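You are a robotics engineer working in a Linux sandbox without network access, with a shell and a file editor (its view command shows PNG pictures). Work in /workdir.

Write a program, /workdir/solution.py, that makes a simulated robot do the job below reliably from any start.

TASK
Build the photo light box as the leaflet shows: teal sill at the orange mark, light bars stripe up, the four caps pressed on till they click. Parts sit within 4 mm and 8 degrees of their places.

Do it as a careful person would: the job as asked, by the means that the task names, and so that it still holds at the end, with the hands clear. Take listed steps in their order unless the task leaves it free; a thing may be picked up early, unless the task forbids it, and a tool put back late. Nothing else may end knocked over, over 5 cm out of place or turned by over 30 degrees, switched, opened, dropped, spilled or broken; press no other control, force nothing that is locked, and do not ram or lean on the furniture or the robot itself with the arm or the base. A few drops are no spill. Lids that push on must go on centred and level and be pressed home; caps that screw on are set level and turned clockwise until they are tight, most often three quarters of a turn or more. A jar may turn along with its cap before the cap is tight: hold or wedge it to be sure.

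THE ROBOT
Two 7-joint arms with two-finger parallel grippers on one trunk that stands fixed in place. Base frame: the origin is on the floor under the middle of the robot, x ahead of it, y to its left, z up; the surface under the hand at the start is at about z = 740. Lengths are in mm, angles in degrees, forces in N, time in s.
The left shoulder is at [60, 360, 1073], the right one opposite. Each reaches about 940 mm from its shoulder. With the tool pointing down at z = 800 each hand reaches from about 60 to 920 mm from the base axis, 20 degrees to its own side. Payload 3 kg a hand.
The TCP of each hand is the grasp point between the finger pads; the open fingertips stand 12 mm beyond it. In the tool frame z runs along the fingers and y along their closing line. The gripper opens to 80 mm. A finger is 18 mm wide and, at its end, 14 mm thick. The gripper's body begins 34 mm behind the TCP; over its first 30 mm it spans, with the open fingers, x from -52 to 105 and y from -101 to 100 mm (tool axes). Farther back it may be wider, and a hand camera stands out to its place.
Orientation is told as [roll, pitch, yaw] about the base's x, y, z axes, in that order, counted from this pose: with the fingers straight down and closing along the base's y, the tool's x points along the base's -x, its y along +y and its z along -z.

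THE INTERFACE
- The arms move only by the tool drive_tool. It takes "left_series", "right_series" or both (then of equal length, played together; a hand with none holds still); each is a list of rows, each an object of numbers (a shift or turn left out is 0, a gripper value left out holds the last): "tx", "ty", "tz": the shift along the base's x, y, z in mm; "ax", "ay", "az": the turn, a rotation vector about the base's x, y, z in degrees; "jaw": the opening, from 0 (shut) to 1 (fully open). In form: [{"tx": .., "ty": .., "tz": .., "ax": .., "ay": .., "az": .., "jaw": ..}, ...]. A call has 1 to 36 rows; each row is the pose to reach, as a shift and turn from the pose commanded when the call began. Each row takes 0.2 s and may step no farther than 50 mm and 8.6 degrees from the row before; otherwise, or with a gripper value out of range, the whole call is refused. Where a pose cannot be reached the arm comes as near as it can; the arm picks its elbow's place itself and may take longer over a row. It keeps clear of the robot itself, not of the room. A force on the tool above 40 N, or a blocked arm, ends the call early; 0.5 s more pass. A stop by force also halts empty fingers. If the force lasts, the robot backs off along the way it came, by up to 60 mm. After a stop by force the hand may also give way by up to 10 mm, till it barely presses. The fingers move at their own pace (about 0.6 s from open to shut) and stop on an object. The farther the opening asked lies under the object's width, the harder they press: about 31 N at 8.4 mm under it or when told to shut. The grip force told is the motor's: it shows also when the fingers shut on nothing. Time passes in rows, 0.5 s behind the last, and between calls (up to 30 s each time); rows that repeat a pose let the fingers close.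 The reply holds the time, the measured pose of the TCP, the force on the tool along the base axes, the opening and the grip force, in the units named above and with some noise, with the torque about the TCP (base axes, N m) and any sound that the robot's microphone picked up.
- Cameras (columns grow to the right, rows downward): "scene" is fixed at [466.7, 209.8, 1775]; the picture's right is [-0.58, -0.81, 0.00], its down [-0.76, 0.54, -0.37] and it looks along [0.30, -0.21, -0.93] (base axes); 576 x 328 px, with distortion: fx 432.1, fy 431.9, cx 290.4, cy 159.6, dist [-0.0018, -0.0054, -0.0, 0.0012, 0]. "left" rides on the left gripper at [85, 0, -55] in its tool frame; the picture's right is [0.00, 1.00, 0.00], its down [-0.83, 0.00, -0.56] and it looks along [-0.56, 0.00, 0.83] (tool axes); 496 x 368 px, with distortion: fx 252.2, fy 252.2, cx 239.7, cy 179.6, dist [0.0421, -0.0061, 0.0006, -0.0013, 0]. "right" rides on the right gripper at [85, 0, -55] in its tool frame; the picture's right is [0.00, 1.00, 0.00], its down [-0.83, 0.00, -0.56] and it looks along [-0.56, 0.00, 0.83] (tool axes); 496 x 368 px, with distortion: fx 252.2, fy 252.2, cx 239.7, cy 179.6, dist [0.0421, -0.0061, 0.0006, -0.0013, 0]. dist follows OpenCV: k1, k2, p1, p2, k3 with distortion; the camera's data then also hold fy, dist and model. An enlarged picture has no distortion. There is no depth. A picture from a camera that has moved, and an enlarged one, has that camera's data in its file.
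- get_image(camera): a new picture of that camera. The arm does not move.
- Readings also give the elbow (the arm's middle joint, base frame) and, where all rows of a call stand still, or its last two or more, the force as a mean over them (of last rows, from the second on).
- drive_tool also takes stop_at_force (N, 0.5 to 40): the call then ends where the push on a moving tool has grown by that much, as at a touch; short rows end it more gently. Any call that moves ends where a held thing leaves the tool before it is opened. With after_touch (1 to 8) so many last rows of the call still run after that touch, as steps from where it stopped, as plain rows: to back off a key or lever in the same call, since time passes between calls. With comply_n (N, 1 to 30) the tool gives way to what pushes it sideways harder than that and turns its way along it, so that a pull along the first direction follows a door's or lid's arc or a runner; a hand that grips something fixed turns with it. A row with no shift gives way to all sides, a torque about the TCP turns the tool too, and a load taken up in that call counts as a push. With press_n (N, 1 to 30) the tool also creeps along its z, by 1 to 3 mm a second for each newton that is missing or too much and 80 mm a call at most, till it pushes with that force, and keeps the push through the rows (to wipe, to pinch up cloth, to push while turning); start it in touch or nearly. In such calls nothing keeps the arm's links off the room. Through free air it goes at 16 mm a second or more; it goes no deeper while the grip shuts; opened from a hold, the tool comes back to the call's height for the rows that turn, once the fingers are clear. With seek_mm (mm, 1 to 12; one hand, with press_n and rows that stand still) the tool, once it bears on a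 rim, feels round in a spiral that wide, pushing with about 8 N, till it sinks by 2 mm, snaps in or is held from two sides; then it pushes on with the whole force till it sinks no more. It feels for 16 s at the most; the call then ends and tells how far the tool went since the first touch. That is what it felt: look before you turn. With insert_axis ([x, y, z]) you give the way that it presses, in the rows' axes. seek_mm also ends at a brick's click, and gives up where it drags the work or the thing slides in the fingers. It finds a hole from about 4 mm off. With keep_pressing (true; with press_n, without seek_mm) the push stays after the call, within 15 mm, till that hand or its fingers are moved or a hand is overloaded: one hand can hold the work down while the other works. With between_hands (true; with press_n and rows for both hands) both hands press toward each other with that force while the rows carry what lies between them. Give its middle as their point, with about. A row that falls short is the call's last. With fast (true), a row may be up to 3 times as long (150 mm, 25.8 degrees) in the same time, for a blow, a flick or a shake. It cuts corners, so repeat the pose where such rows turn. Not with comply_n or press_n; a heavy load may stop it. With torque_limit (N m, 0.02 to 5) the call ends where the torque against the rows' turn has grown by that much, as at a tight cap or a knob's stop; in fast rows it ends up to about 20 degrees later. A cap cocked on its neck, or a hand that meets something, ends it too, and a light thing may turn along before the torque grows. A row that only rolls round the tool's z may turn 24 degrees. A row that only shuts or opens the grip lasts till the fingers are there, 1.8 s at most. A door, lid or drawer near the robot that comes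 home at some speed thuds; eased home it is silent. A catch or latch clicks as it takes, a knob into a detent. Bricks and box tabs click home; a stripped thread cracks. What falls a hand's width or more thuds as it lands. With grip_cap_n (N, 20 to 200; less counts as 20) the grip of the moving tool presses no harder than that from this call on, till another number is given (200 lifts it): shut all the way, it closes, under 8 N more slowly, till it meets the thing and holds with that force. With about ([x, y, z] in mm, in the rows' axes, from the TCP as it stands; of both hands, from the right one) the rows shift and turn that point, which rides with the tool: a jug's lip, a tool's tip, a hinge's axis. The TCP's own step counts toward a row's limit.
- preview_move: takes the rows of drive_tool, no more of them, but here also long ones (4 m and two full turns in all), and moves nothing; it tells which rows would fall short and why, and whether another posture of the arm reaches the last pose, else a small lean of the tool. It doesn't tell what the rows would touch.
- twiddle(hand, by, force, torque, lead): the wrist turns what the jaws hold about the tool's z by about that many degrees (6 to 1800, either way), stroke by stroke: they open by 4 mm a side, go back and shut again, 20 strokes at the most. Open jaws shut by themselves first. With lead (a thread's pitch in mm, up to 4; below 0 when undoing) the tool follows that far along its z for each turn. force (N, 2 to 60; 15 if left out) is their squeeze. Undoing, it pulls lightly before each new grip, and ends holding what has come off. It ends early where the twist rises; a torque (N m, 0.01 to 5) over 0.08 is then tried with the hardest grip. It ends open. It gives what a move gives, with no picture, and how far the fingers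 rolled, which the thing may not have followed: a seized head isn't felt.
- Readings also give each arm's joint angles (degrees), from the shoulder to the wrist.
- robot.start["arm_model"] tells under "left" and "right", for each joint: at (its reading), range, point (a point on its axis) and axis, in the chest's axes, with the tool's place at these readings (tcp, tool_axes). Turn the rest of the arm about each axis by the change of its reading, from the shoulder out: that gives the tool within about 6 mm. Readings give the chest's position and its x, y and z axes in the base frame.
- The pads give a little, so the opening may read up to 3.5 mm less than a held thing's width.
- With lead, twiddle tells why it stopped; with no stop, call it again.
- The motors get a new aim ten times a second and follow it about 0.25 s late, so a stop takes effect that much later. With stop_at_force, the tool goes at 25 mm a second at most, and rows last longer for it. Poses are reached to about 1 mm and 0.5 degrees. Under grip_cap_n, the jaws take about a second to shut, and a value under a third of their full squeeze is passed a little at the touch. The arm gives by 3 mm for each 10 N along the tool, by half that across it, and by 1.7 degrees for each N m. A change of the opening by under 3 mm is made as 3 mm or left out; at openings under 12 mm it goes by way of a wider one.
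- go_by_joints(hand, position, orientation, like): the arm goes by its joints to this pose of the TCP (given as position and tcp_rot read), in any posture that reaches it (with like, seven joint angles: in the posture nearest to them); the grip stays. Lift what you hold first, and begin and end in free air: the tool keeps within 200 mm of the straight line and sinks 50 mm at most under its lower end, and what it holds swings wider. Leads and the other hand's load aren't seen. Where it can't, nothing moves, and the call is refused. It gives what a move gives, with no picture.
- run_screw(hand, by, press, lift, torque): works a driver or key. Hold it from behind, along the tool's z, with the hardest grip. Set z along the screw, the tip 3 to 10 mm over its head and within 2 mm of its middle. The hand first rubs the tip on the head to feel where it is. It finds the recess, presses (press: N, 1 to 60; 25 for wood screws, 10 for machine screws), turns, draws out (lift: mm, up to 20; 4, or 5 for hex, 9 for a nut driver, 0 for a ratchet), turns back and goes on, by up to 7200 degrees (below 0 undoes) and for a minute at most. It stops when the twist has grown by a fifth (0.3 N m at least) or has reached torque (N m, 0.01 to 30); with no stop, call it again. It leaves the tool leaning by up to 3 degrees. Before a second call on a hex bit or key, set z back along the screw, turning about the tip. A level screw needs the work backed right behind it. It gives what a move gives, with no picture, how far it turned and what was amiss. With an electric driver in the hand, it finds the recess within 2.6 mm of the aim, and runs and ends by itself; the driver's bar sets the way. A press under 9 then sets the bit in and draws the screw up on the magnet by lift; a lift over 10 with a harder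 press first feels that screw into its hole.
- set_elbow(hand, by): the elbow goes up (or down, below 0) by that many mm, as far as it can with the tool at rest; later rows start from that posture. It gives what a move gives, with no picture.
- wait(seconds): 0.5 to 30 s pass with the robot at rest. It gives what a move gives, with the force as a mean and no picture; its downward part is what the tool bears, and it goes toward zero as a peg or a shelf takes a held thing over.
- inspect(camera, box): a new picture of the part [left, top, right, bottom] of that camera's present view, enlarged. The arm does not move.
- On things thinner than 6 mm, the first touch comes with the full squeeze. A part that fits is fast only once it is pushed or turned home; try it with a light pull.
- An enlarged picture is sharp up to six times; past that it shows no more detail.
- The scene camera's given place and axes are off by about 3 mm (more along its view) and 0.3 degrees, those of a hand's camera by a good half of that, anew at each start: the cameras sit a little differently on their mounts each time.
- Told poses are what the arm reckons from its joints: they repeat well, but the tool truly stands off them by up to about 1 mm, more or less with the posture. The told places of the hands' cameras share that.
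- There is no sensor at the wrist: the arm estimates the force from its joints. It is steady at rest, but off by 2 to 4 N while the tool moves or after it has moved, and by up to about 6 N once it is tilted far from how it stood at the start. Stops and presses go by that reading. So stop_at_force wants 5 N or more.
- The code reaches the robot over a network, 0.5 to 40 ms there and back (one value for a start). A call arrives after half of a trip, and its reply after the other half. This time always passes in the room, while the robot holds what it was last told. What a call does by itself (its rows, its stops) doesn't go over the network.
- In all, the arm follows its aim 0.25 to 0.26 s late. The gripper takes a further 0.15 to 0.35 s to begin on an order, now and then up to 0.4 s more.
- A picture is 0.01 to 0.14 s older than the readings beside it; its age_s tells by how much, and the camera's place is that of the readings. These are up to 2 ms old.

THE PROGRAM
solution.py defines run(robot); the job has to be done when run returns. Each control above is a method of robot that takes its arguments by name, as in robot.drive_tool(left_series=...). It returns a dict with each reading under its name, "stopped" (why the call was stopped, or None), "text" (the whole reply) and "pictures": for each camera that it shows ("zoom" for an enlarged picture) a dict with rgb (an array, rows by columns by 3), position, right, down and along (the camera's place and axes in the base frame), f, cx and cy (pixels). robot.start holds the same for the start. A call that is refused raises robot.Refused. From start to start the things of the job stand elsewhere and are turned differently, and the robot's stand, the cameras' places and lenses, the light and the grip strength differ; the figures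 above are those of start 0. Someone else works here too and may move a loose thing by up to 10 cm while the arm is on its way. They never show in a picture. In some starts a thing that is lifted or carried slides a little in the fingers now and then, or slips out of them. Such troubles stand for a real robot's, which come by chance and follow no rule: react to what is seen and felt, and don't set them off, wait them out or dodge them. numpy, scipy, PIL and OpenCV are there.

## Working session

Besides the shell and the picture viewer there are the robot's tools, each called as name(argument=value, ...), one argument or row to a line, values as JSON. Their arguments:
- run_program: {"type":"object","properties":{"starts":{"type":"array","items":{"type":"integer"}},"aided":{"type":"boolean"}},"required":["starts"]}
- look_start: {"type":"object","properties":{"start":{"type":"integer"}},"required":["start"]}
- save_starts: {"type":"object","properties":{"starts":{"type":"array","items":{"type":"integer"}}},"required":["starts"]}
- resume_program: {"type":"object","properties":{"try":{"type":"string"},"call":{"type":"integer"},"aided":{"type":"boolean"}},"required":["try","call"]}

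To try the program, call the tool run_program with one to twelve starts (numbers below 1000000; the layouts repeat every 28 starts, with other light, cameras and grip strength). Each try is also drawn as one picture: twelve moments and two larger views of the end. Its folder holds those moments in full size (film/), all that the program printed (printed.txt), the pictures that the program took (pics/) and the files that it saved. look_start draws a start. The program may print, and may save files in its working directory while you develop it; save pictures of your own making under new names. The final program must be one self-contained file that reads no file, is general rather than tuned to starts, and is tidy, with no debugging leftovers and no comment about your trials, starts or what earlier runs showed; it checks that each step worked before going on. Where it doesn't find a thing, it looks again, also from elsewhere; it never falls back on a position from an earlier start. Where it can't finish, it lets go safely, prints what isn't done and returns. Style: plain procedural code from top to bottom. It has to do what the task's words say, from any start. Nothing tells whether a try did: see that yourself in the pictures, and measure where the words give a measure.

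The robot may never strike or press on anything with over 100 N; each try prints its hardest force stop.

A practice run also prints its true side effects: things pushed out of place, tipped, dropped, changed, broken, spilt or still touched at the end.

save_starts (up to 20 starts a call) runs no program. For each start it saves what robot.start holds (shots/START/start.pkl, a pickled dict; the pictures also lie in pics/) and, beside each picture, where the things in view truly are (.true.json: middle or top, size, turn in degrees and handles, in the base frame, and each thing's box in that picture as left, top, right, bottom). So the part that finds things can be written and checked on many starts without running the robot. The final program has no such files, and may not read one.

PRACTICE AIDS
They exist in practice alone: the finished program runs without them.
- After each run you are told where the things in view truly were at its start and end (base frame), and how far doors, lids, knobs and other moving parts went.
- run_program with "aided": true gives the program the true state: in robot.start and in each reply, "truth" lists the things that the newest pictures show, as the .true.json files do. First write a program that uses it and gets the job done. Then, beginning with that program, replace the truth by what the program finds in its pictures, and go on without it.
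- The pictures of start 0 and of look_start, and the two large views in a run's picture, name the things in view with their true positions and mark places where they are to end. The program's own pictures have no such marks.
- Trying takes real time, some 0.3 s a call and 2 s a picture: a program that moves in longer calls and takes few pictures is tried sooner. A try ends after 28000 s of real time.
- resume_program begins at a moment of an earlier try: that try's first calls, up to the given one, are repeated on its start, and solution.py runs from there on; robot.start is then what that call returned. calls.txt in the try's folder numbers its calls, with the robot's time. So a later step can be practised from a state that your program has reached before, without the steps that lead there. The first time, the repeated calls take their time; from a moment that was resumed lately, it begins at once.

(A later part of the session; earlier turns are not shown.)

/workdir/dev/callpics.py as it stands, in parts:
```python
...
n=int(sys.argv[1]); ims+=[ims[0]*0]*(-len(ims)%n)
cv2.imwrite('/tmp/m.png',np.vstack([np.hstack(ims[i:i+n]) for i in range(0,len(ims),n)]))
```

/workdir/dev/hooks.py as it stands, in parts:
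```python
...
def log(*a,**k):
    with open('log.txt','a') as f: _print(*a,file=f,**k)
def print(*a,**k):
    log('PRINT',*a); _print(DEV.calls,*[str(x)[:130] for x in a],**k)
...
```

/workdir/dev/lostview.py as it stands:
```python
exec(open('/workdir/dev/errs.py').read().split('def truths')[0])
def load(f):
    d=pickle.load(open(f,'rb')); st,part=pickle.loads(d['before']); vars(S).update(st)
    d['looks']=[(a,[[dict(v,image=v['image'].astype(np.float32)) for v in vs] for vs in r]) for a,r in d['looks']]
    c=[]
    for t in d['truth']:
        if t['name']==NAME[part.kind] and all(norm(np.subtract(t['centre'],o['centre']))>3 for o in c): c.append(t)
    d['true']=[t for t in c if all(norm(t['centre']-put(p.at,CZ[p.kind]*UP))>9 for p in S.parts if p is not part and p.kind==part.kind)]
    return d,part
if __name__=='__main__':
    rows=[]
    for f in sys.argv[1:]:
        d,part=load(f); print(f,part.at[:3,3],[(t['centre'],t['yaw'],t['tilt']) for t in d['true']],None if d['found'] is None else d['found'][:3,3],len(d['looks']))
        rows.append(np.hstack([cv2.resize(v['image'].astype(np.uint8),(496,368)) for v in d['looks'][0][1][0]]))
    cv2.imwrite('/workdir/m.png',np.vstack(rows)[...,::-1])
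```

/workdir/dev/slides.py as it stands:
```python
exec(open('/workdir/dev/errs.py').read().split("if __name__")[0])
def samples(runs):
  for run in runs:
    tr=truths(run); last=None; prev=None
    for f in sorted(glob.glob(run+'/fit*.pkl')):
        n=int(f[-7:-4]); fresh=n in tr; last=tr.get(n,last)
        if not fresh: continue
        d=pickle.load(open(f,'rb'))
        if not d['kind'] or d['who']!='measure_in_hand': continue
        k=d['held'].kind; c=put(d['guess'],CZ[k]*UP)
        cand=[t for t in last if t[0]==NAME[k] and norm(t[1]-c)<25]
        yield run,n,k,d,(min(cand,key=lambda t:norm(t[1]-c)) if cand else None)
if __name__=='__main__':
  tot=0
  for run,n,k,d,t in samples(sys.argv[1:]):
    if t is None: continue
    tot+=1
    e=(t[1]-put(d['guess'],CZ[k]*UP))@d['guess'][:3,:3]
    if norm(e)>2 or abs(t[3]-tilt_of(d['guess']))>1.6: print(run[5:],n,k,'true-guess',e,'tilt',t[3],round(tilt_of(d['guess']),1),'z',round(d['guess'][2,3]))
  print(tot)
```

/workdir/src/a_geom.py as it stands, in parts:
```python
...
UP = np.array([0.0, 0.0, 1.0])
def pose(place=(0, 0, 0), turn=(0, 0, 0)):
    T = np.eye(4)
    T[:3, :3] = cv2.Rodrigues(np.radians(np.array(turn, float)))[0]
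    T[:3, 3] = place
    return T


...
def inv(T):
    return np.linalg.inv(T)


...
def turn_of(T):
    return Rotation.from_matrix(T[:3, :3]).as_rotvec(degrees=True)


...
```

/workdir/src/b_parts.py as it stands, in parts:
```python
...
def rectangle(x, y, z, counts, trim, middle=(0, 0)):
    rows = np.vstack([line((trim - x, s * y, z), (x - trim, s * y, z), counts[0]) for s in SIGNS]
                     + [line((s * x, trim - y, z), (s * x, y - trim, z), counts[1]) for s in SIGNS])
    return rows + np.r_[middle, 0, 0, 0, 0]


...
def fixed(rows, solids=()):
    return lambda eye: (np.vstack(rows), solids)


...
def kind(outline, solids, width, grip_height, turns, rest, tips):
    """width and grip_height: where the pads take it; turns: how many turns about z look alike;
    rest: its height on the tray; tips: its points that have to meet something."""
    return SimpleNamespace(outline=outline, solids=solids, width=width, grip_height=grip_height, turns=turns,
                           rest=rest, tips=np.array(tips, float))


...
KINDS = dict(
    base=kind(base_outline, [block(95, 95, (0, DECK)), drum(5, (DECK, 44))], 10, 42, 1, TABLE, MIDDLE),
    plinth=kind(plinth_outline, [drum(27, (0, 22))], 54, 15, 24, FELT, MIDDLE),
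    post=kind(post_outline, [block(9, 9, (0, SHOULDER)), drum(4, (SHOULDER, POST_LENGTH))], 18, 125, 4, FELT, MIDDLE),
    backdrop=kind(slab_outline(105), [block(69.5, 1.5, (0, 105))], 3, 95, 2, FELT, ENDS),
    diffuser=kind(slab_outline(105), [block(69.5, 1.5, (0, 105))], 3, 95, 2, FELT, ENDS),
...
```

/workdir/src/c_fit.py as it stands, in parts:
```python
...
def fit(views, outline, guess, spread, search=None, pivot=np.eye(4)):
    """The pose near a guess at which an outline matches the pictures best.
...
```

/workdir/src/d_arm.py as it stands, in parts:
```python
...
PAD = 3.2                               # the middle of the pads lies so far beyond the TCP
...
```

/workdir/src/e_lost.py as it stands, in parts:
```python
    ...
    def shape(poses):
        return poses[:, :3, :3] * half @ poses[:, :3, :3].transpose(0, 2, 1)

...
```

```bash
cd /workdir && awk '/PLAN sill/{p=1} p' runs/022_start32/log.txt | head -70 | cut -c1-170; grep -n "front sill" runs/022_start32/truth.txt | awk -F'front sill' '{split($1,a," "); split($2,b,";"); print a[1],a[2],b[1]}' | sed -n '8,40p'
```

```text
PLAN sill left 16.3 20 [-30.   0.  23.] 0 25
  fit129 measure sup 0.91 at [709.55 250.57 749.2 ] d [-1.35  0.96  1.22] [ 0.63 -0.15 -0.48]
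  fit130 measure sup 0.76 at [709.43 250.58 749.67] d [-0.   -0.12  0.47] [-0.15  0.    0.17]
  fit131 measure sup 0.83 at [709.4  250.56 749.5 ] d [ 0.02 -0.14  0.3 ] [-0.06  0.01  0.11]
  fit132 measure_in_hand sup 0.93 at [709.25 250.74 779.84] d [0.07 0.09 0.08] [ 0.15 -0.47  0.13]
  fit133 measure_in_hand sup 0.93 at [709.27 250.66 779.29] d [-0.06  0.07  1.59] [ 0.1  -0.18  0.04]
  fit134 measure sup 0.77 at [577.44  16.15 746.87] d [-0.02 -0.12  0.49] [-0.02 -0.08  0.48]
  fit135 measure sup 0.81 at [ 577.84 -134.08  746.79] d [ 0.29 -0.38 -0.58] [ 0.06 -0.21 -0.04]
  fit136 corner_seen sup 1.00 at [576.7  -59.58 924.53] d [0.33 0.   0.1 ] [ 0.  0. -0.]
  fit137 corner_seen sup 1.00 at [576.7  -59.59 923.03] d [0.34 0.   0.1 ] [ 0.  0. -0.]
  fit138 corner_seen sup 0.99 at [576.71 -59.98 921.64] d [0.73 0.   0.21] [ 0.  0. -0.]
  fit139 corner_seen sup 0.98 at [576.71 -60.37 920.25] d [1.12 0.   0.31] [-0.  0.  0.]
   lowered [-69.67   0.53 109.27  69.33   0.22 108.94] [1.5, -1.1, 0.4]
  fit140 corner_seen sup 1.00 at [575.85 -59.54 882.53] d [-0.01 -0.   -0.  ] [-0. -0.  0.]
   lowered [-69.32  -0.57  94.34  69.68  -0.88  93.77] [1.1, 0.2, 0.3]
  fit141 corner_seen sup 0.00 at [576.15 -59.3  866.88] d [0. 0. 0.] [-0. -0. -0.]
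   MISS 348
  fit142 measure sup 0.69 at [787.89 229.97 748.79] d [-3.9   2.88 -0.15] [ 0.73 -0.07  0.36]
  fit143 measure sup 0.56 at [787.78 229.61 748.19] d [ 0.36 -0.1  -0.6 ] [-0.25 -0.2  -0.07]
  fit144 measure_in_hand sup 0.25 at [785.37 228.87 778.47] d [-0.8   0.1  -0.01] [0.02 0.08 0.2 ]
  fit145 measure_in_hand sup 0.42 at [785.93 233.34 780.82] d [ 3.04 -0.33  5.1 ] [-0.26 -0.95 -0.29]
PRINT Trying again: the sill did not go in.
  fit146 measure sup 0.80 at [577.83  15.74 747.75] d [ 0.06 -0.23  0.87] [-0.08 -0.15 -0.81]
  fit147 measure sup 0.75 at [ 577.81 -133.36  747.88] d [-0.04  0.65  1.09] [ 0.04 -0.01  0.23]
  fit148 corner_seen sup 0.96 at [577.34 -59.26 925.68] d [ 0.04 -0.    0.01] [ 0.  0. -0.]
  fit149 corner_seen sup 0.95 at [577.35 -59.62 924.27] d [0.41 0.   0.11] [ 0.  0. -0.]
  fit150 corner_seen sup 0.95 at [577.35 -59.98 922.87] d [0.77 0.   0.21] [ 0.  0. -0.]
  fit151 corner_seen sup 0.94 at [577.35 -60.34 921.47] d [1.13 0.   0.3 ] [ 0.  0. -0.]
   lowered [-68.47   0.82 112.3   70.51   1.17 114.73] [0.8, -0.9, 5.5]
  fit152 corner_seen sup 0.00 at [576.83 -59.17 883.02] d [ 0. -0.  0.] [0. 0. 0.]
   lowered [-68.64   0.21  95.9   70.35   0.15  97.36] [1.6, -0.1, 5.4]
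  fit153 corner_seen sup 0.00 at [577.05 -59.77 870.44] d [ 0. -0.  0.] [-0.  0. -0.]
  STOP 388 stopped in row 10 (left hand): the force on the tool changed by as much as was asked
   lowered [-67.38   0.96  89.07  71.52   0.99  94.17] [2.7, -0.3, -0.5]
  STOP 389 stopped in row 16 (left hand): the force on the tool changed by as much as was asked
   lowered [-64.01   3.93  63.45  74.54   4.06  74.59] [1.3, -1.1, 0.3]
   MISS 390
  STOP 393 stopped in row 16 (left hand): the force on the tool changed by as much as was asked
  fit154 measure sup 0.85 at [783.97 211.94 748.68] d [14.34  0.14 -0.26] [ 0.5  -0.09  0.17]
  fit155 measure sup 0.82 at [783.76 211.94 748.86] d [ 0.02 -0.21  0.18] [-0.03 -0.03 -0.21]
  fit156 measure_in_hand sup 0.90 at [783.96 212.65 779.79] d [0.23 0.06 0.05] [ 0.08 -0.44  0.17]
  fit157 measure_in_hand sup 0.90 at [783.96 212.57 779.18] d [0.09 0.05 1.49] [ 0.07 -0.13  0.12]
PRINT Trying again: the sill did not go in.
  STOP 405 stopped in row 7 (left hand): the held thing left the tool
  TEXT 405 heard: thud
PRINT Trying again: the sill slipped out of the fingers.
== checkpoint lost sill call 408 t 598.7
FOUND sill [773.9  215.48 753.39] tilt 25 29s ('err', array([-4.1 ,  0.48, -3.61]), 52)
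== checkpoint found sill call 436 t 628.8
PLAN sill left 31.4 0 [-30.   0.  23.] -16 30
  fit158 measure sup 0.56 at [778.63 212.2  739.17] d [ 2.72 -1.47 -1.03] [ 0.18 -2.84  2.27]
  STOP 441 stopped in row 5 (left hand): the force on the tool changed by as much as was asked
PRINT Trying again: the sill is not where it was.
== checkpoint lost sill call 443 t 647.6
FOUND sill [779.22 215.48 757.96] tilt 52 30s ('err', array([1.22, 1.48, 0.96]), 53)
== checkpoint found sill call 471 t 677.8
PRINT Trying again: no hand can bring the sill to its place.
== checkpoint lost sill call 472 t 682.0
FOUND sill [779.1  215.49 758.12] tilt 52 32s ('err', array([1.1 , 1.49, 1.12]), 53)
== checkpoint found sill call 499 t 707.3
PRINT Trying again: no hand can bring the sill to its place.
== checkpoint lost sill call 500 t 711.7
FOUND sill [779.34 215.48 757.85] tilt 52 23s ('err', array([1.34, 1.48, 0.85]), 53)
== checkpoint found sill call 527 t 736.9
PRINT Trying again: no hand can bring the sill to its place.
== checkpoint lost sill call 528 t 740.7
FOUND sill [779.17 215.31 758.16] tilt 52 19s ('err', array([1.17, 1.31, 1.16]), 53)
== checkpoint found sill call 555 t 765.3
PRINT Trying again: no hand can bring the sill to its place.
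PRINT Stopped, as no hand can bring the sill to its place. Not yet in place: sill, rail, bar, cap, roof.
8:15 fit8  [708.0, 250.0, 762.0] -94.0 0
9:19 fit9  [708.0, 250.0, 762.0] -94.0 0
10:22 fit10  [708.0, 250.0, 762.0] -94.0 0
11:25 fit11  [708.0, 250.0, 762.0] -94.0 0
12:26 fit12  [708.0, 250.0, 762.0] -94.0 0
13:27 fit12  [708.0, 250.0, 762.0] -94.0 0
14:31 fit13  [708.0, 250.0, 762.0] -94.0 0
15:34 fit14  [708.0, 250.0, 762.0] -94.0 0
16:37 fit15  [708.0, 250.0, 762.0] -94.0 0
17:38 fit16  [708.0, 250.0, 762.0] -94.0 0
18:39 fit16  [708.0, 250.0, 762.0] -94.0 0
19:43 fit17  [708.0, 250.0, 762.0] -94.0 0
20:44 fit17  [708.0, 250.0, 762.0] -94.0 0
21:45 fit18  [708.0, 250.0, 762.0] -94.0 0
22:46 fit20  [708.0, 250.0, 762.0] -94.0 0
23:50 fit29  [708.0, 250.0, 762.0] -94.0 0
24:51 fit29  [708.0, 250.0, 762.0] -94.0 0
25:52 fit30  [708.0, 250.0, 762.0] -94.0 0
26:53 fit32  [708.0, 250.0, 762.0] -94.0 0
27:54 fit33  [708.0, 250.0, 762.0] -94.0 0
28:55 fit34  [708.0, 250.0, 762.0] -94.0 0
29:56 fit35  [708.0, 250.0, 762.0] -94.0 0
30:57 fit36  [708.0, 250.0, 762.0] -94.0 0
31:60 fit37  [708.0, 250.0, 762.0] -94.0 0
32:69 fit38  [708.0, 250.0, 762.0] -94.0 0
33:73 fit39  [708.0, 250.0, 762.0] -94.0 0
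34:77 fit40  [708.0, 250.0, 762.0] -94.0 0
35:80 fit42  [708.0, 250.0, 762.0] -94.0 0
36:83 fit44  [708.0, 250.0, 762.0] -94.0 0
72:190 fit88  [708.0, 250.0, 762.0] -94.0 0
87:244 fit104  [714.0, 250.0, 762.0] -94.0 4
88:249 fit105  [714.0, 250.0, 762.0] -94.0 4
89:252 fit107  [709.0, 250.0, 762.0] -94.0 0
```

```bash
cd /workdir && cat > dev/fm.py <<'E'
import sys,cv2,numpy as np
# fm.py COLS run n n n ...  -> /tmp/m.png
cols=int(sys.argv[1]); ims=[]; run=None
for a in sys.argv[2:]:
    if not a.isdigit(): run=a; continue
    im=cv2.imread(f'/workdir/runs/{run}/fit{int(a):03d}.jpg'); k=max(1,round(im.shape[1]/496))
    for j in range(k):
        p=cv2.resize(im[:,j*im.shape[1]//k:(j+1)*im.shape[1]//k],(496,368)); cv2.putText(p,f'{run} fit{a}',(4,14),0,0.5,(255,0,255),1); ims.append(p)
ims+=[ims[0]*0]*(-len(ims)%cols)
cv2.imwrite('/tmp/m.png',np.vstack([np.hstack(ims[i:i+cols]) for i in range(0,len(ims),cols)]))
E
python3 dev/fm.py 3 022_start32 140 141 142 143 145; grep -n "front sill" runs/022_start32/truth.txt | awk -F'front sill' '{split($1,a," "); split($2,b,";"); print a[1],a[2],b[1]}' | awk -F: '$2+0>335 && $2+0<400'
```

```text
120:345 fit140  [576.0, -60.0, 895.0] -90.0 0
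121:347 fit141  [576.0, -60.0, 880.0] -90.0 0
122:348 fit142  [576.0, -60.0, 880.0] -90.0 0
123:353 fit142  [782.0, 225.0, 762.0] -93.0 10
124:355 fit143  [782.0, 225.0, 762.0] -93.0 8
125:358 fit144  [785.0, 225.0, 792.0] -93.0 0
126:359 fit144  [785.0, 225.0, 792.0] -93.0 0
127:364 fit146  [508.0, -90.0, 999.0] -90.0 1
128:365 fit146  [508.0, -90.0, 999.0] -90.0 1
129:368 fit146  [628.0, -119.0, 973.0] -89.0 1
130:369 fit146  [628.0, -119.0, 973.0] -89.0 1
131:371 fit148  [577.0, -67.0, 937.0] -89.0 1
132:385 fit152  [576.0, -68.0, 902.0] -89.0 14
133:387 fit153  [577.0, -68.0, 894.0] -90.0 21
134:390 fit154  [580.0, -70.0, 867.0] -90.0 26
135:396 fit154  [783.0, 212.0, 762.0] -94.0 0
136:398 fit155  [783.0, 212.0, 762.0] -94.0 0
```

View /tmp/m.png

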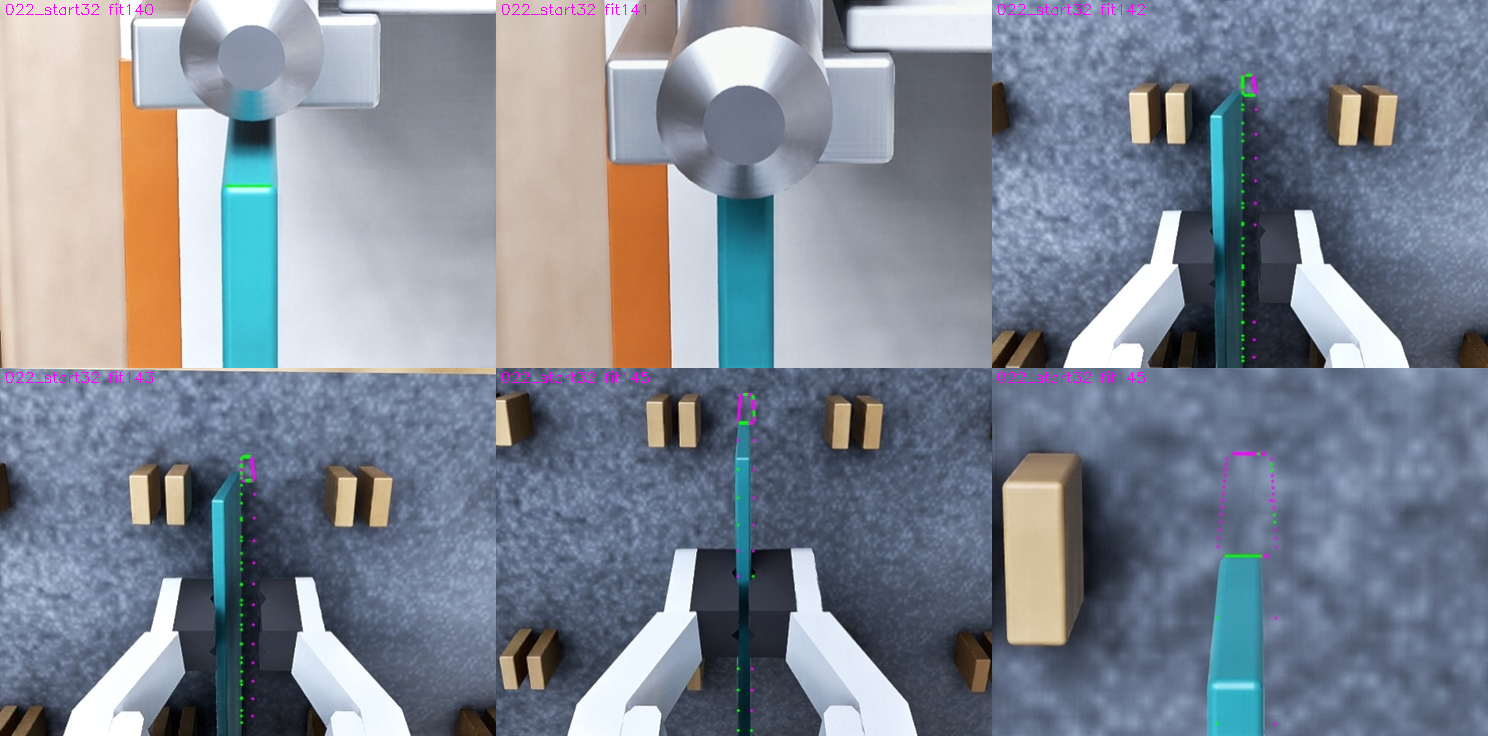

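```bash
cd /workdir && cat > dev/top_test.py <<'E'
import glob,pickle,re,sys
exec(''.join(open(f).read() for f in sorted(glob.glob('/workdir/src/*.py'))))
np.set_printoptions(precision=1,suppress=True)
for d in sorted(glob.glob('/workdir/runs/022_*')):
    last=None; row=[]
    for l in open(d+'/log.txt'):
        m=re.match(r'  fit(\d+) corner_seen sup (\S+)',l)
        if l.startswith(('PLAN','PRINT')) and row: print(d[-7:],' | '.join(row)); row=[]
        if not m: continue
        p=pickle.load(open(f'{d}/fit{int(m[1]):03d}.pkl','rb')); v=p['views'][0]
        key=v['image'][::20,::20].tobytes()
        if key==last: continue
        last=key; v['image']=v['image'].astype(np.float32); h=p['held']; T=v['tool']@h.in_hand
        top=fixed([rectangle(69.45,1.5,2*KINDS[h.kind].solids[0][1][2],(100,20),0.4)])
        piv=pose((inv(h.in_hand)@pose(PAD*UP))[:3,3])
        at,s=fit([v],top,T,(0.2,0.3,0.2,0,10,0),(0,0.5,0,0,20,0),piv)
        row.append(f"{h.kind[:4] if not row else ''} c{m[2]} p{turn_of(inv(T)@at)[1]:5.1f} s{s:.2f}")
E
OMP_NUM_THREADS=1 python3 dev/top_test.py
```

```text
start29 back c1.00 p -0.0 s1.00 |  c1.00 p -0.0 s1.00 |  c0.99 p -0.0 s1.00
start29 diff c0.97 p  0.1 s0.88 |  c0.98 p  0.1 s1.00 |  c0.98 p  0.1 s1.00
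start29 diff c0.97 p  0.0 s0.99 |  c0.99 p  0.1 s1.00 |  c0.99 p  0.1 s1.00
start29 sill c0.94 p -0.6 s0.97 |  c0.54 p  0.6 s0.73 |  c0.00 p -0.6 s1.00
start29 sill c0.57 p -0.6 s0.74 |  c0.25 p  2.1 s0.61 |  c0.00 p  2.9 s1.00
start32 back c1.00 p  0.5 s1.00 |  c1.00 p  0.6 s1.00 |  c1.00 p  0.6 s1.00
start32 diff c0.98 p  0.1 s0.92 |  c0.98 p  0.1 s0.83 |  c0.99 p  0.1 s0.85
start32 diff c0.98 p  0.0 s1.00 |  c0.98 p  0.1 s0.96 |  c0.99 p  0.1 s1.00
start32 sill c1.00 p  1.4 s1.00 |  c1.00 p -7.1 s0.98 |  c0.00 p -0.8 s0.92
start32 sill c0.96 p  0.3 s0.86 |  c0.00 p  9.5 s0.83 |  c0.00 p-18.6 s0.89
start33 back c1.00 p  0.7 s0.99 |  c1.00 p  0.0 s1.00 |  c1.00 p  0.0 s1.00
start33 diff c0.98 p  1.0 s1.00 |  c0.99 p  1.1 s1.00 |  c0.99 p  1.1 s1.00
start33 diff c0.99 p  0.2 s1.00 |  c0.97 p  0.2 s1.00 |  c0.98 p  0.2 s1.00
start33 sill c1.00 p  1.0 s1.00 |  c1.00 p  1.0 s1.00 |  c0.00 p  0.4 s0.50
start33 sill c1.00 p  1.3 s0.99 |  c1.00 p  1.4 s0.98 |  c0.00 p  5.0 s0.67
start33 sill c1.00 p  1.0 s1.00 |  c1.00 p  1.0 s1.00 |  c0.00 p  0.9 s0.67
start33 sill c1.00 p  1.0 s1.00 |  c1.00 p  1.0 s1.00
start38 back c1.00 p -0.5 s1.00 |  c1.00 p -0.5 s1.00 |  c1.00 p -0.5 s1.00
start38 diff c0.99 p -0.9 s1.00 |  c0.99 p -0.9 s1.00 |  c0.99 p -0.9 s1.00
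start38 diff c0.94 p -0.9 s0.97 |  c0.97 p -0.9 s1.00 |  c0.96 p -0.9 s1.00
start38 sill c1.00 p  0.7 s1.00 |  c1.00 p -6.5 s0.98 |  c0.00 p -1.4 s0.83
start44 back c1.00 p -0.1 s0.94 |  c1.00 p -0.1 s0.92 |  c1.00 p -0.1 s0.92
start44 diff c0.99 p  0.0 s0.95 |  c0.99 p  0.1 s1.00 |  c0.98 p  0.1 s1.00
start44 diff c0.71 p -0.0 s0.82 |  c0.98 p  0.0 s0.98 |  c0.99 p  0.0 s0.99
start44 sill c0.00 p  9.1 s1.00 |  c0.00 p  7.5 s0.67
start46 back c1.00 p  0.6 s1.00 |  c1.00 p  0.7 s1.00 |  c1.00 p  0.7 s1.00
start46 diff c0.99 p  0.2 s1.00 |  c1.00 p  0.1 s1.00 |  c1.00 p  0.1 s1.00
start46 diff c1.00 p  0.1 s0.98 |  c1.00 p  0.1 s1.00 |  c1.00 p  0.1 s1.00
start46 sill c1.00 p  1.4 s1.00 |  c1.00 p  0.0 s1.00 |  c0.00 p -0.3 s1.00
start46 sill c1.00 p  1.8 s1.00 |  c1.00 p  1.8 s1.00 |  c0.00 p  0.5 s0.83
start46 sill c1.00 p  1.5 s1.00 |  c1.00 p  1.6 s1.00 |  c0.00 p  0.1 s1.00
start46 sill c1.00 p  1.6 s1.00 |  c1.00 p  0.1 s1.00
_start6 back c0.98 p -2.3 s0.95 |  c0.99 p -2.3 s0.96 |  c0.98 p -2.3 s0.96
_start6 diff c0.97 p  0.2 s0.99 |  c0.99 p  0.2 s1.00 |  c1.00 p  0.2 s1.00
_start6 diff c0.95 p  0.1 s0.99 |  c0.98 p  0.1 s0.99 |  c0.99 p  0.1 s1.00
_start6 sill c1.00 p -1.1 s1.00 |  c0.99 p-19.6 s0.73 |  c0.33 p -1.2 s1.00
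_start6 sill c1.00 p -0.7 s1.00 |  c0.99 p -0.7 s0.99 |  c1.00 p -0.9 s1.00
```

```bash
cd /workdir && awk '/PLAN sill/{p=1} p' runs/022_start44/log.txt | head -18 | cut -c1-170; awk '/PLAN sill/{p=1} p' runs/022_start29/log.txt | head -36 | cut -c1-170
```

```text
PLAN sill left 16.6 10 [-30.   0.  23.] 0 30
  fit129 measure sup 0.91 at [711.66 211.44 748.19] d [-1.36  0.44  0.2 ] [ 0.32 -0.13 -0.21]
  fit130 measure sup 0.92 at [711.84 212.84 750.83] d [-1.41  0.03  2.65] [-0.29  0.01  0.08]
  fit131 measure sup 0.87 at [711.63 211.42 748.25] d [ 0.02 -0.03  0.07] [-0.18  0.   -0.02]
  fit132 measure_in_hand sup 0.94 at [711.74 211.68 778.39] d [-0.07  0.04  0.07] [ 0.09 -0.09  0.01]
  fit133 measure_in_hand sup 0.94 at [711.76 211.47 777.64] d [-0.38  0.02  1.41] [ 0.08  0.13 -0.04]
  fit134 measure sup 0.66 at [600.47  -5.15 746.31] d [ 0.11 -0.01 -0.57] [0.11 0.01 0.21]
  fit135 measure sup 0.75 at [ 562.05 -149.01  746.41] d [0.43 0.38 0.42] [ 0.17 -0.28 -0.17]
   lowered [-69.84  -0.08 109.4   69.15  -0.53 109.74] [0.3, 0.1, -0.2]
  fit136 corner_seen sup 0.00 at [580.98 -77.62 882.93] d [-0.  0.  0.] [-0.  0.  0.]
   lowered [-68.85   0.08  94.9   70.15  -0.36  95.24] [-1.9, 1.5, 0.5]
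  fit137 corner_seen sup 0.00 at [580.78 -77.82 867.43] d [-0.  0.  0.] [-0.  0.  0.]
   lowered [-69.12  -0.1   29.6   69.88  -0.54  29.94] [0.6, 0.7, -0.3]
  fit138 measure sup 0.79 at [581.27 -77.28 771.86] d [ 0.    0.19 -0.5 ] [-0.02 -0.   -0.29]
== checkpoint sill call 338 t 485.3
PLAN rail left 2.0 0 [0. 0. 4.] 0 0
  fit139 measure sup 0.93 at [609.44 202.31 756.11] d [-1.55  0.34  0.12] [-0.   -0.11 -0.11]
  fit140 measure sup 0.90 at [609.59 202.22 755.84] d [ 0.07  0.16 -0.27] [-0.   -0.   -0.03]
PLAN sill left 16.6 20 [-30.   0.  23.] 0 25
  fit132 measure sup 0.94 at [690.53 275.17 748.32] d [-1.01 -0.13  0.51] [ 0.52 -0.07 -0.06]
  fit133 measure sup 0.78 at [690.23 276.07 750.97] d [-0.86 -0.37  2.65] [-0.39  0.01 -0.03]
  fit134 measure sup 0.82 at [690.32 275.3  748.31] d [-0.11 -0.23 -0.01] [-0.38 -0.01  0.04]
  fit135 measure_in_hand sup 0.83 at [690.37 275.16 778.26] d [0.02 0.12 0.11] [ 0.23 -0.23  0.06]
  fit136 measure_in_hand sup 0.83 at [690.36 275.18 778.3 ] d [0.01 0.11 2.16] [0.17 0.06 0.09]
  fit137 measure sup 0.71 at [541.92 -88.47 746.14] d [-0.3   0.08  0.68] [-0.02  0.08  0.41]
  fit138 measure sup 0.71 at [574.89  58.34 746.44] d [ 0.37  0.15 -0.18] [-0.01 -0.25  0.32]
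  fit139 corner_seen sup 0.94 at [557.56 -16.19 923.7 ] d [-0.18 -0.   -0.05] [-0. -0.  0.]
  fit140 corner_seen sup 0.94 at [557.64 -15.84 922.29] d [ 0.17 -0.    0.04] [-0.  0.  0.]
  fit141 corner_seen sup 0.95 at [557.72 -15.5  920.88] d [0.53 0.   0.14] [-0.  0.  0.]
  fit142 corner_seen sup 0.93 at [557.8  -15.15 919.48] d [0.88 0.   0.23] [-0.  0.  0.]
   lowered [-69.09  -0.65 109.8   69.91  -0.37 110.42] [-1.1, -0.2, 3.5]
  fit143 corner_seen sup 0.54 at [558.1  -14.62 882.12] d [0.11 0.   0.03] [ 0.  0. -0.]
   lowered [-69.21  -0.08  94.75  69.79   0.03  94.16] [-0.6, 0.6, 3.2]
  fit144 corner_seen sup 0.00 at [558.27 -14.87 866.74] d [ 0. -0. -0.] [ 0. -0.  0.]
   MISS 358
  fit145 measure sup 0.93 at [765.52 247.36 747.67] d [ 0.54 -0.18 -0.13] [-0.44 -0.08  0.03]
  fit146 measure sup 0.83 at [765.55 247.25 747.63] d [ 0.11  0.05 -0.05] [-0.05 -0.09  0.02]
  fit147 measure_in_hand sup 0.86 at [765.85 247.78 777.99] d [-0.09  0.04  0.05] [-0.17 -0.53  0.14]
  fit148 measure_in_hand sup 0.86 at [765.83 247.68 777.29] d [-0.25  0.04  1.41] [-0.19 -0.26  0.15]
PRINT Trying again: the sill did not go in.
  fit149 measure sup 0.77 at [542.06 -88.41 746.16] d [ 0.17 -0.05  0.02] [ 0.06  0.02 -0.17]
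  fit150 measure sup 0.79 at [574.63  57.88 746.32] d [-0.18 -0.12 -0.12] [ 0.13  0.15 -0.19]
  fit151 corner_seen sup 0.57 at [558.32 -15.63 923.7 ] d [-0.19  0.   -0.05] [-0. -0.  0.]
  fit152 corner_seen sup 0.57 at [558.4  -15.29 922.28] d [0.15 0.   0.04] [-0.  0.  0.]
  fit153 corner_seen sup 0.57 at [558.48 -14.95 920.87] d [ 0.5  -0.    0.13] [-0.  0.  0.]
  fit154 corner_seen sup 0.55 at [558.55 -14.62 919.46] d [0.84 0.   0.22] [-0.  0.  0.]
   lowered [-69.71  -0.18 110.63  69.29  -0.29 109.99] [-1.8, -0.3, 2.9]
  fit155 corner_seen sup 0.25 at [558.13 -15.08 882.09] d [0.17 0.   0.04] [-0.  0.  0.]
   lowered [-69.72   0.33  95.43  69.28   0.22  94.79] [-1.6, 0.8, 3.4]
  fit156 corner_seen sup 0.00 at [557.99 -15.44 867.35] d [ 0. -0.  0.] [ 0. -0.  0.]
   lowered [-69.05   0.07  25.23  69.95  -0.04  24.59] [-2.2, 1.2, 2.8]
  fit157 measure sup 0.92 at [557.62 -15.13 771.34] d [-0.    0.7  -0.89] [-0.09 -0.01 -0.04]
== checkpoint sill call 395 t 559.0
PLAN rail left 2.1 0 [0. 0. 4.] 0 0
```

```bash
cd /workdir && python3 dev/fm.py 3 022_start44 133 136 137 022_start29 143 155
```

```text
(no output)
```

View /tmp/m.png

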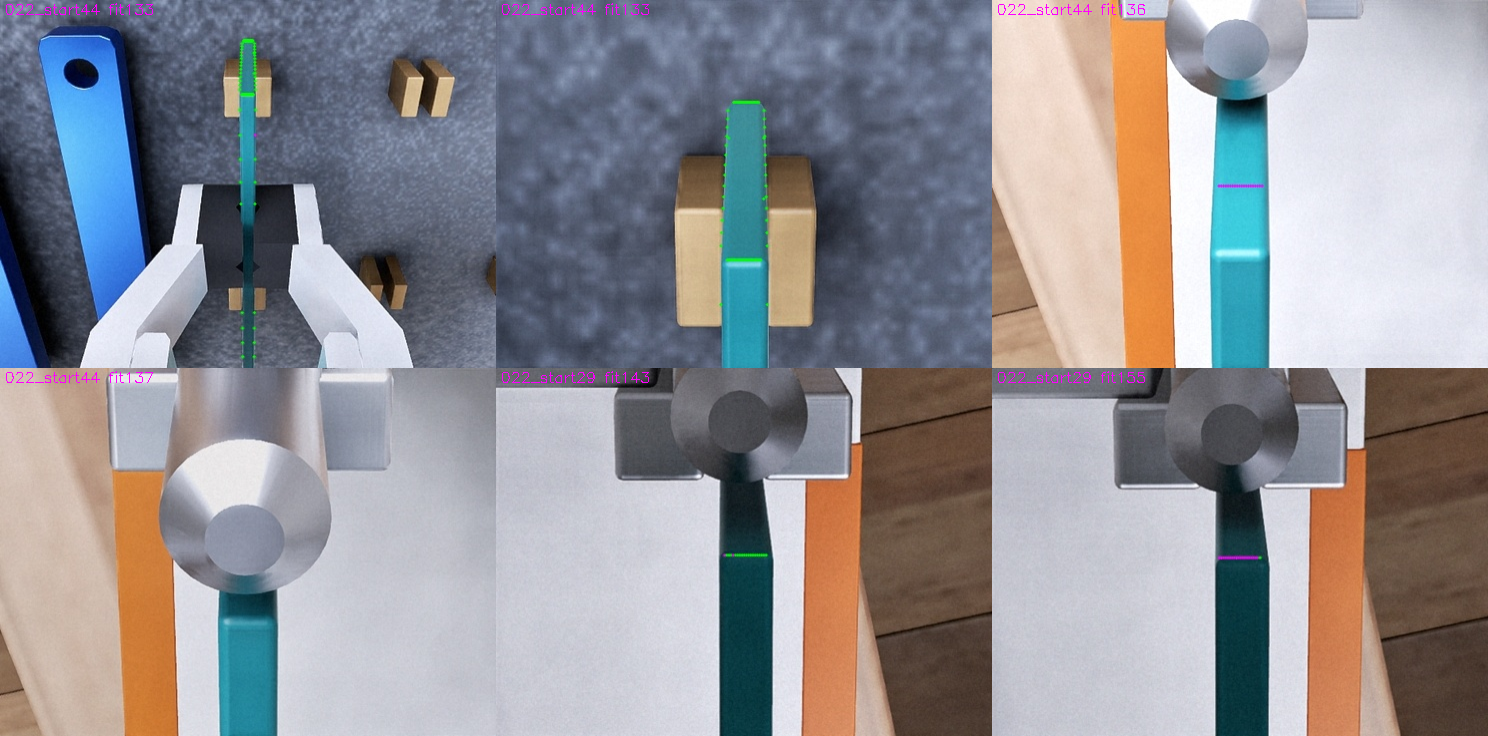

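```bash
cd /workdir && grep "front sill" runs/022_start44/truth.txt | awk -F'front sill' '{split($1,a," "); split($2,b,";"); print a[1],a[2],b[1]}' | awk '$1+0>300 && $1+0<345'; awk '$1>=312 && $1<=336' runs/022_start44/joints.txt | cut -c1-75; python3 dev/slides.py 022 2>&1 | tail -30
```

```text
301 fit129  [712.0, 211.0, 762.0] -97.0 0
305 fit130  [712.0, 211.0, 762.0] -97.0 0
308 fit132  [712.0, 211.0, 792.0] -97.0 0
309 fit132  [712.0, 211.0, 792.0] -97.0 0
312 fit134  [521.0, -107.0, 960.0] -105.0 2
313 fit134  [521.0, -107.0, 960.0] -105.0 2
316 fit134  [640.0, -137.0, 959.0] -105.0 5
317 fit134  [640.0, -137.0, 959.0] -105.0 5
319 fit136  [582.0, -77.0, 934.0] -105.0 5
331 fit136  [581.0, -77.0, 896.0] -105.0 5
333 fit137  [581.0, -77.0, 881.0] -105.0 5
338 fit138  [581.0, -78.0, 786.0] -105.0 0
342 fit139  [581.0, -78.0, 786.0] -105.0 0
314 drive_tool [647.4, -108.8, 974.1] [0.0, 10.0, -105.2] [22.3, 51.9, 33.0
315 wait [647.4, -108.7, 974.3] [0.0, 10.0, -105.2] [22.3, 51.9, 33.0, 59.5
318 drive_tool [589.3, -48.5, 949.5] [-0.1, 9.8, -104.6] [8.9, 36.6, 38.4, 
320 drive_tool [589.4, -49.2, 939.0] [0.0, 9.8, -105.2] [9.1, 37.4, 38.0, 9
321 drive_tool [589.2, -48.3, 939.1] [0.0, 9.8, -105.2] [9.0, 37.2, 38.1, 9
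322 drive_tool [588.7, -48.3, 910.5] [0.0, 9.8, -105.2] [9.7, 39.4, 36.8, 9
323 drive_tool [588.8, -48.3, 910.8] [0.0, 9.8, -105.2] [9.7, 39.3, 36.8, 9
324 drive_tool [588.7, -49.8, 910.8] [0.0, 9.8, -104.7] [10.0, 39.5, 36.7, 
325 drive_tool [588.7, -48.5, 910.6] [0.0, 9.8, -104.7] [9.8, 39.3, 36.7, 9
326 drive_tool [588.7, -48.5, 910.6] [0.0, 9.8, -105.2] [9.8, 39.3, 36.7, 9
327 drive_tool [588.7, -48.5, 910.6] [0.0, 9.8, -105.2] [9.8, 39.3, 36.7, 9
328 drive_tool [589.3, -49.0, 910.2] [0.0, 9.8, -105.2] [9.9, 39.5, 36.7, 9
329 drive_tool [588.7, -48.2, 910.4] [0.0, 9.8, -104.7] [9.8, 39.3, 36.7, 9
330 drive_tool [588.8, -49.1, 911.5] [0.0, 9.8, -105.2] [9.8, 39.3, 36.7, 9
332 drive_tool [588.6, -49.3, 896.0] [0.0, 9.8, -105.2] [10.3, 40.6, 36.0, 
334 drive_tool [588.5, -49.0, 830.7] [0.0, 9.8, -105.2] [12.5, 46.5, 32.6, 
335 drive_tool [588.5, -48.9, 830.7] [0.0, 9.8, -105.2] [12.5, 46.5, 32.6, 
336 drive_tool [588.7, -48.6, 900.6] [0.0, 9.8, -105.2] [10.7, 39.8, 35.4, 
Traceback (most recent call last):
  File "/workdir/dev/slides.py", line 15, in <module>
    for run,n,k,d,t in samples(sys.argv[1:]):
                       ~~~~~~~^^^^^^^^^^^^^^
  File "/workdir/dev/slides.py", line 4, in samples
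    tr=truths(run); last=None; prev=None
  File "<string>", line 9, in truths
FileNotFoundError: [Errno 2] No such file or directory: '022/truth.txt'
```

```bash
cd /workdir && cat dev/dropview.py; ls runs/016_start1/ | grep -v "^fit" | head -30; cat dev/pics.py | head -20; cat dev/lt2.py
```

```text
import sys,glob,pickle
exec(open('/workdir/dev/errs.py').read().split('def truths')[0])
run,kinds,view,size,cols=sys.argv[1],sys.argv[2].split(','),int(sys.argv[3]),int(sys.argv[4]),int(sys.argv[5])
ims=[]
for f in sorted(glob.glob(f'/workdir/runs/{run}_*/drop_*.pkl')):
    d=pickle.load(open(f,'rb'))
    if d['kind'] not in kinds: continue
    v=d['views'][view]; p=project(v,np.r_[d['lost'][:2,3],760][None])[0]
    im=cv2.getRectSubPix(v['image'],(size,size),tuple(map(float,p))); im=cv2.resize(im,(300,300),interpolation=cv2.INTER_CUBIC)
    cv2.putText(im,f.split('/')[-2][9:]+'/'+f.split('_')[-2],(3,14),0,0.5,(255,0,255),1); ims.append(im)
while len(ims)%cols: ims.append(0*ims[0])
cv2.imwrite('/workdir/m.png',np.vstack([np.hstack(ims[i:i+cols]) for i in range(0,len(ims),cols)])[...,::-1])
calls.txt
drop_0_backdrop.pkl
drop_3_bar.pkl
drop_4_rail.pkl
drop_5_roof.pkl
drop_6_plinth.pkl
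drop_7_post.pkl
drop_8_post.pkl
drop_9_post.pkl
film
film.png
joints.txt
log.txt
pics
printed.txt
solution.py
truth.txt
exec(open('/workdir/dev/errs.py').read().split('def truths')[0])
import json
from PIL import Image
np.set_printoptions(precision=2)
def call_pics(run):
    calls=[int(l.split()[0]) for l in open(run+'/calls.txt') if l.split()[-1] in('inspect','get_image')]
    fs=sorted(glob.glob(run+'/pics/*.json'),key=lambda f:int(f.split('/')[-1].split('_')[0]))
    fs=[f for f in fs if not f.split('/')[-1].startswith('000')]
    return dict(zip(calls,fs))
def load_view(run,call,mount):
    f=call_pics(run)[call]; j=json.load(open(f))
    J={int(l.split()[0]):l for l in open(run+'/joints.txt')}; l=J[max(k for k in J if k<call)]
    eye=pose(j['position']); eye[:3,:3]=Rotation.from_matrix(np.c_[j['right'],j['down'],j['along']]).as_matrix()
    T=eye@inv(MOUNT)
    return dict(image=np.array(Image.open(f[:-4]+'png').convert('RGB')).astype(np.float32),eye=T@mount,tool=T,f=j['f'],cx=j['cx'],cy=j['cy'],dist=j.get('dist')),l
exec(open('/workdir/dev/lostview.py').read().split("if __name__")[0])
import time
def wire(im,v,T,k,col):
    c=project(v,corners(moved(T,KINDS[k].solids[:1])))
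    for i in range(8):
        for b in(1,2,4):
            if not i&b: cv2.line(im,tuple((c[i]*16).astype(int)),tuple((c[i|b]*16).astype(int)),col,1,cv2.LINE_AA,4)
if __name__=='__main__':
  rows=[]
  for f in sys.argv[1:]:
    d,part=load(f); k=part.kind; views=d['looks'][0][1][0]; near=d['looks'][0][0][0]
    Ts=[T for c,m in MARKS.get(k,[(k,KINDS[k].solids[0])]) for T in rough_poses(part,views,near,130,c,m)]; fs=[best_fit(part,views,T) for T in Ts]
    print(f,[(t['centre'],t['tilt']) for t in d['true']])
    for T,(U,s) in zip(Ts,fs): print('  ',put(T,CZ[k]*UP),round(tilt_of(T)),'->',put(U,CZ[k]*UP),round(tilt_of(U)),round(s,2))
    for vs,(U,s) in zip([d['looks'][1][1][0]]*9,fs):
        U,s=best_fit(part,vs,U); print('   close',put(U,CZ[k]*UP),round(tilt_of(U)),round(s,2))
    v=views[1]; im=v['image'].astype(np.uint8).copy(); [wire(im,v,U,k,(255,255,0)) for U in Ts]; [wire(im,v,U,k,(0,255,0)) for U,_ in fs]; ev=evidence(v,part,k); ev=norm(ev)*2-0.5 if ev.ndim==3 else ev
    rows.append(np.hstack([im,cv2.cvtColor(np.clip(ev*127+128,0,255).astype(np.uint8),cv2.COLOR_GRAY2RGB),cv2.resize(d['looks'][1][1][0][0]['image'].astype(np.uint8),im.shape[1::-1])]))
  cv2.imwrite('/workdir/m.png',np.vstack([cv2.resize(r,(1488,368)) for r in rows])[...,::-1])
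```

```bash
cd /workdir && python3 dev/dropview.py 016 backdrop,diffuser,sill 1 260 5
```

```text
(no output)
```

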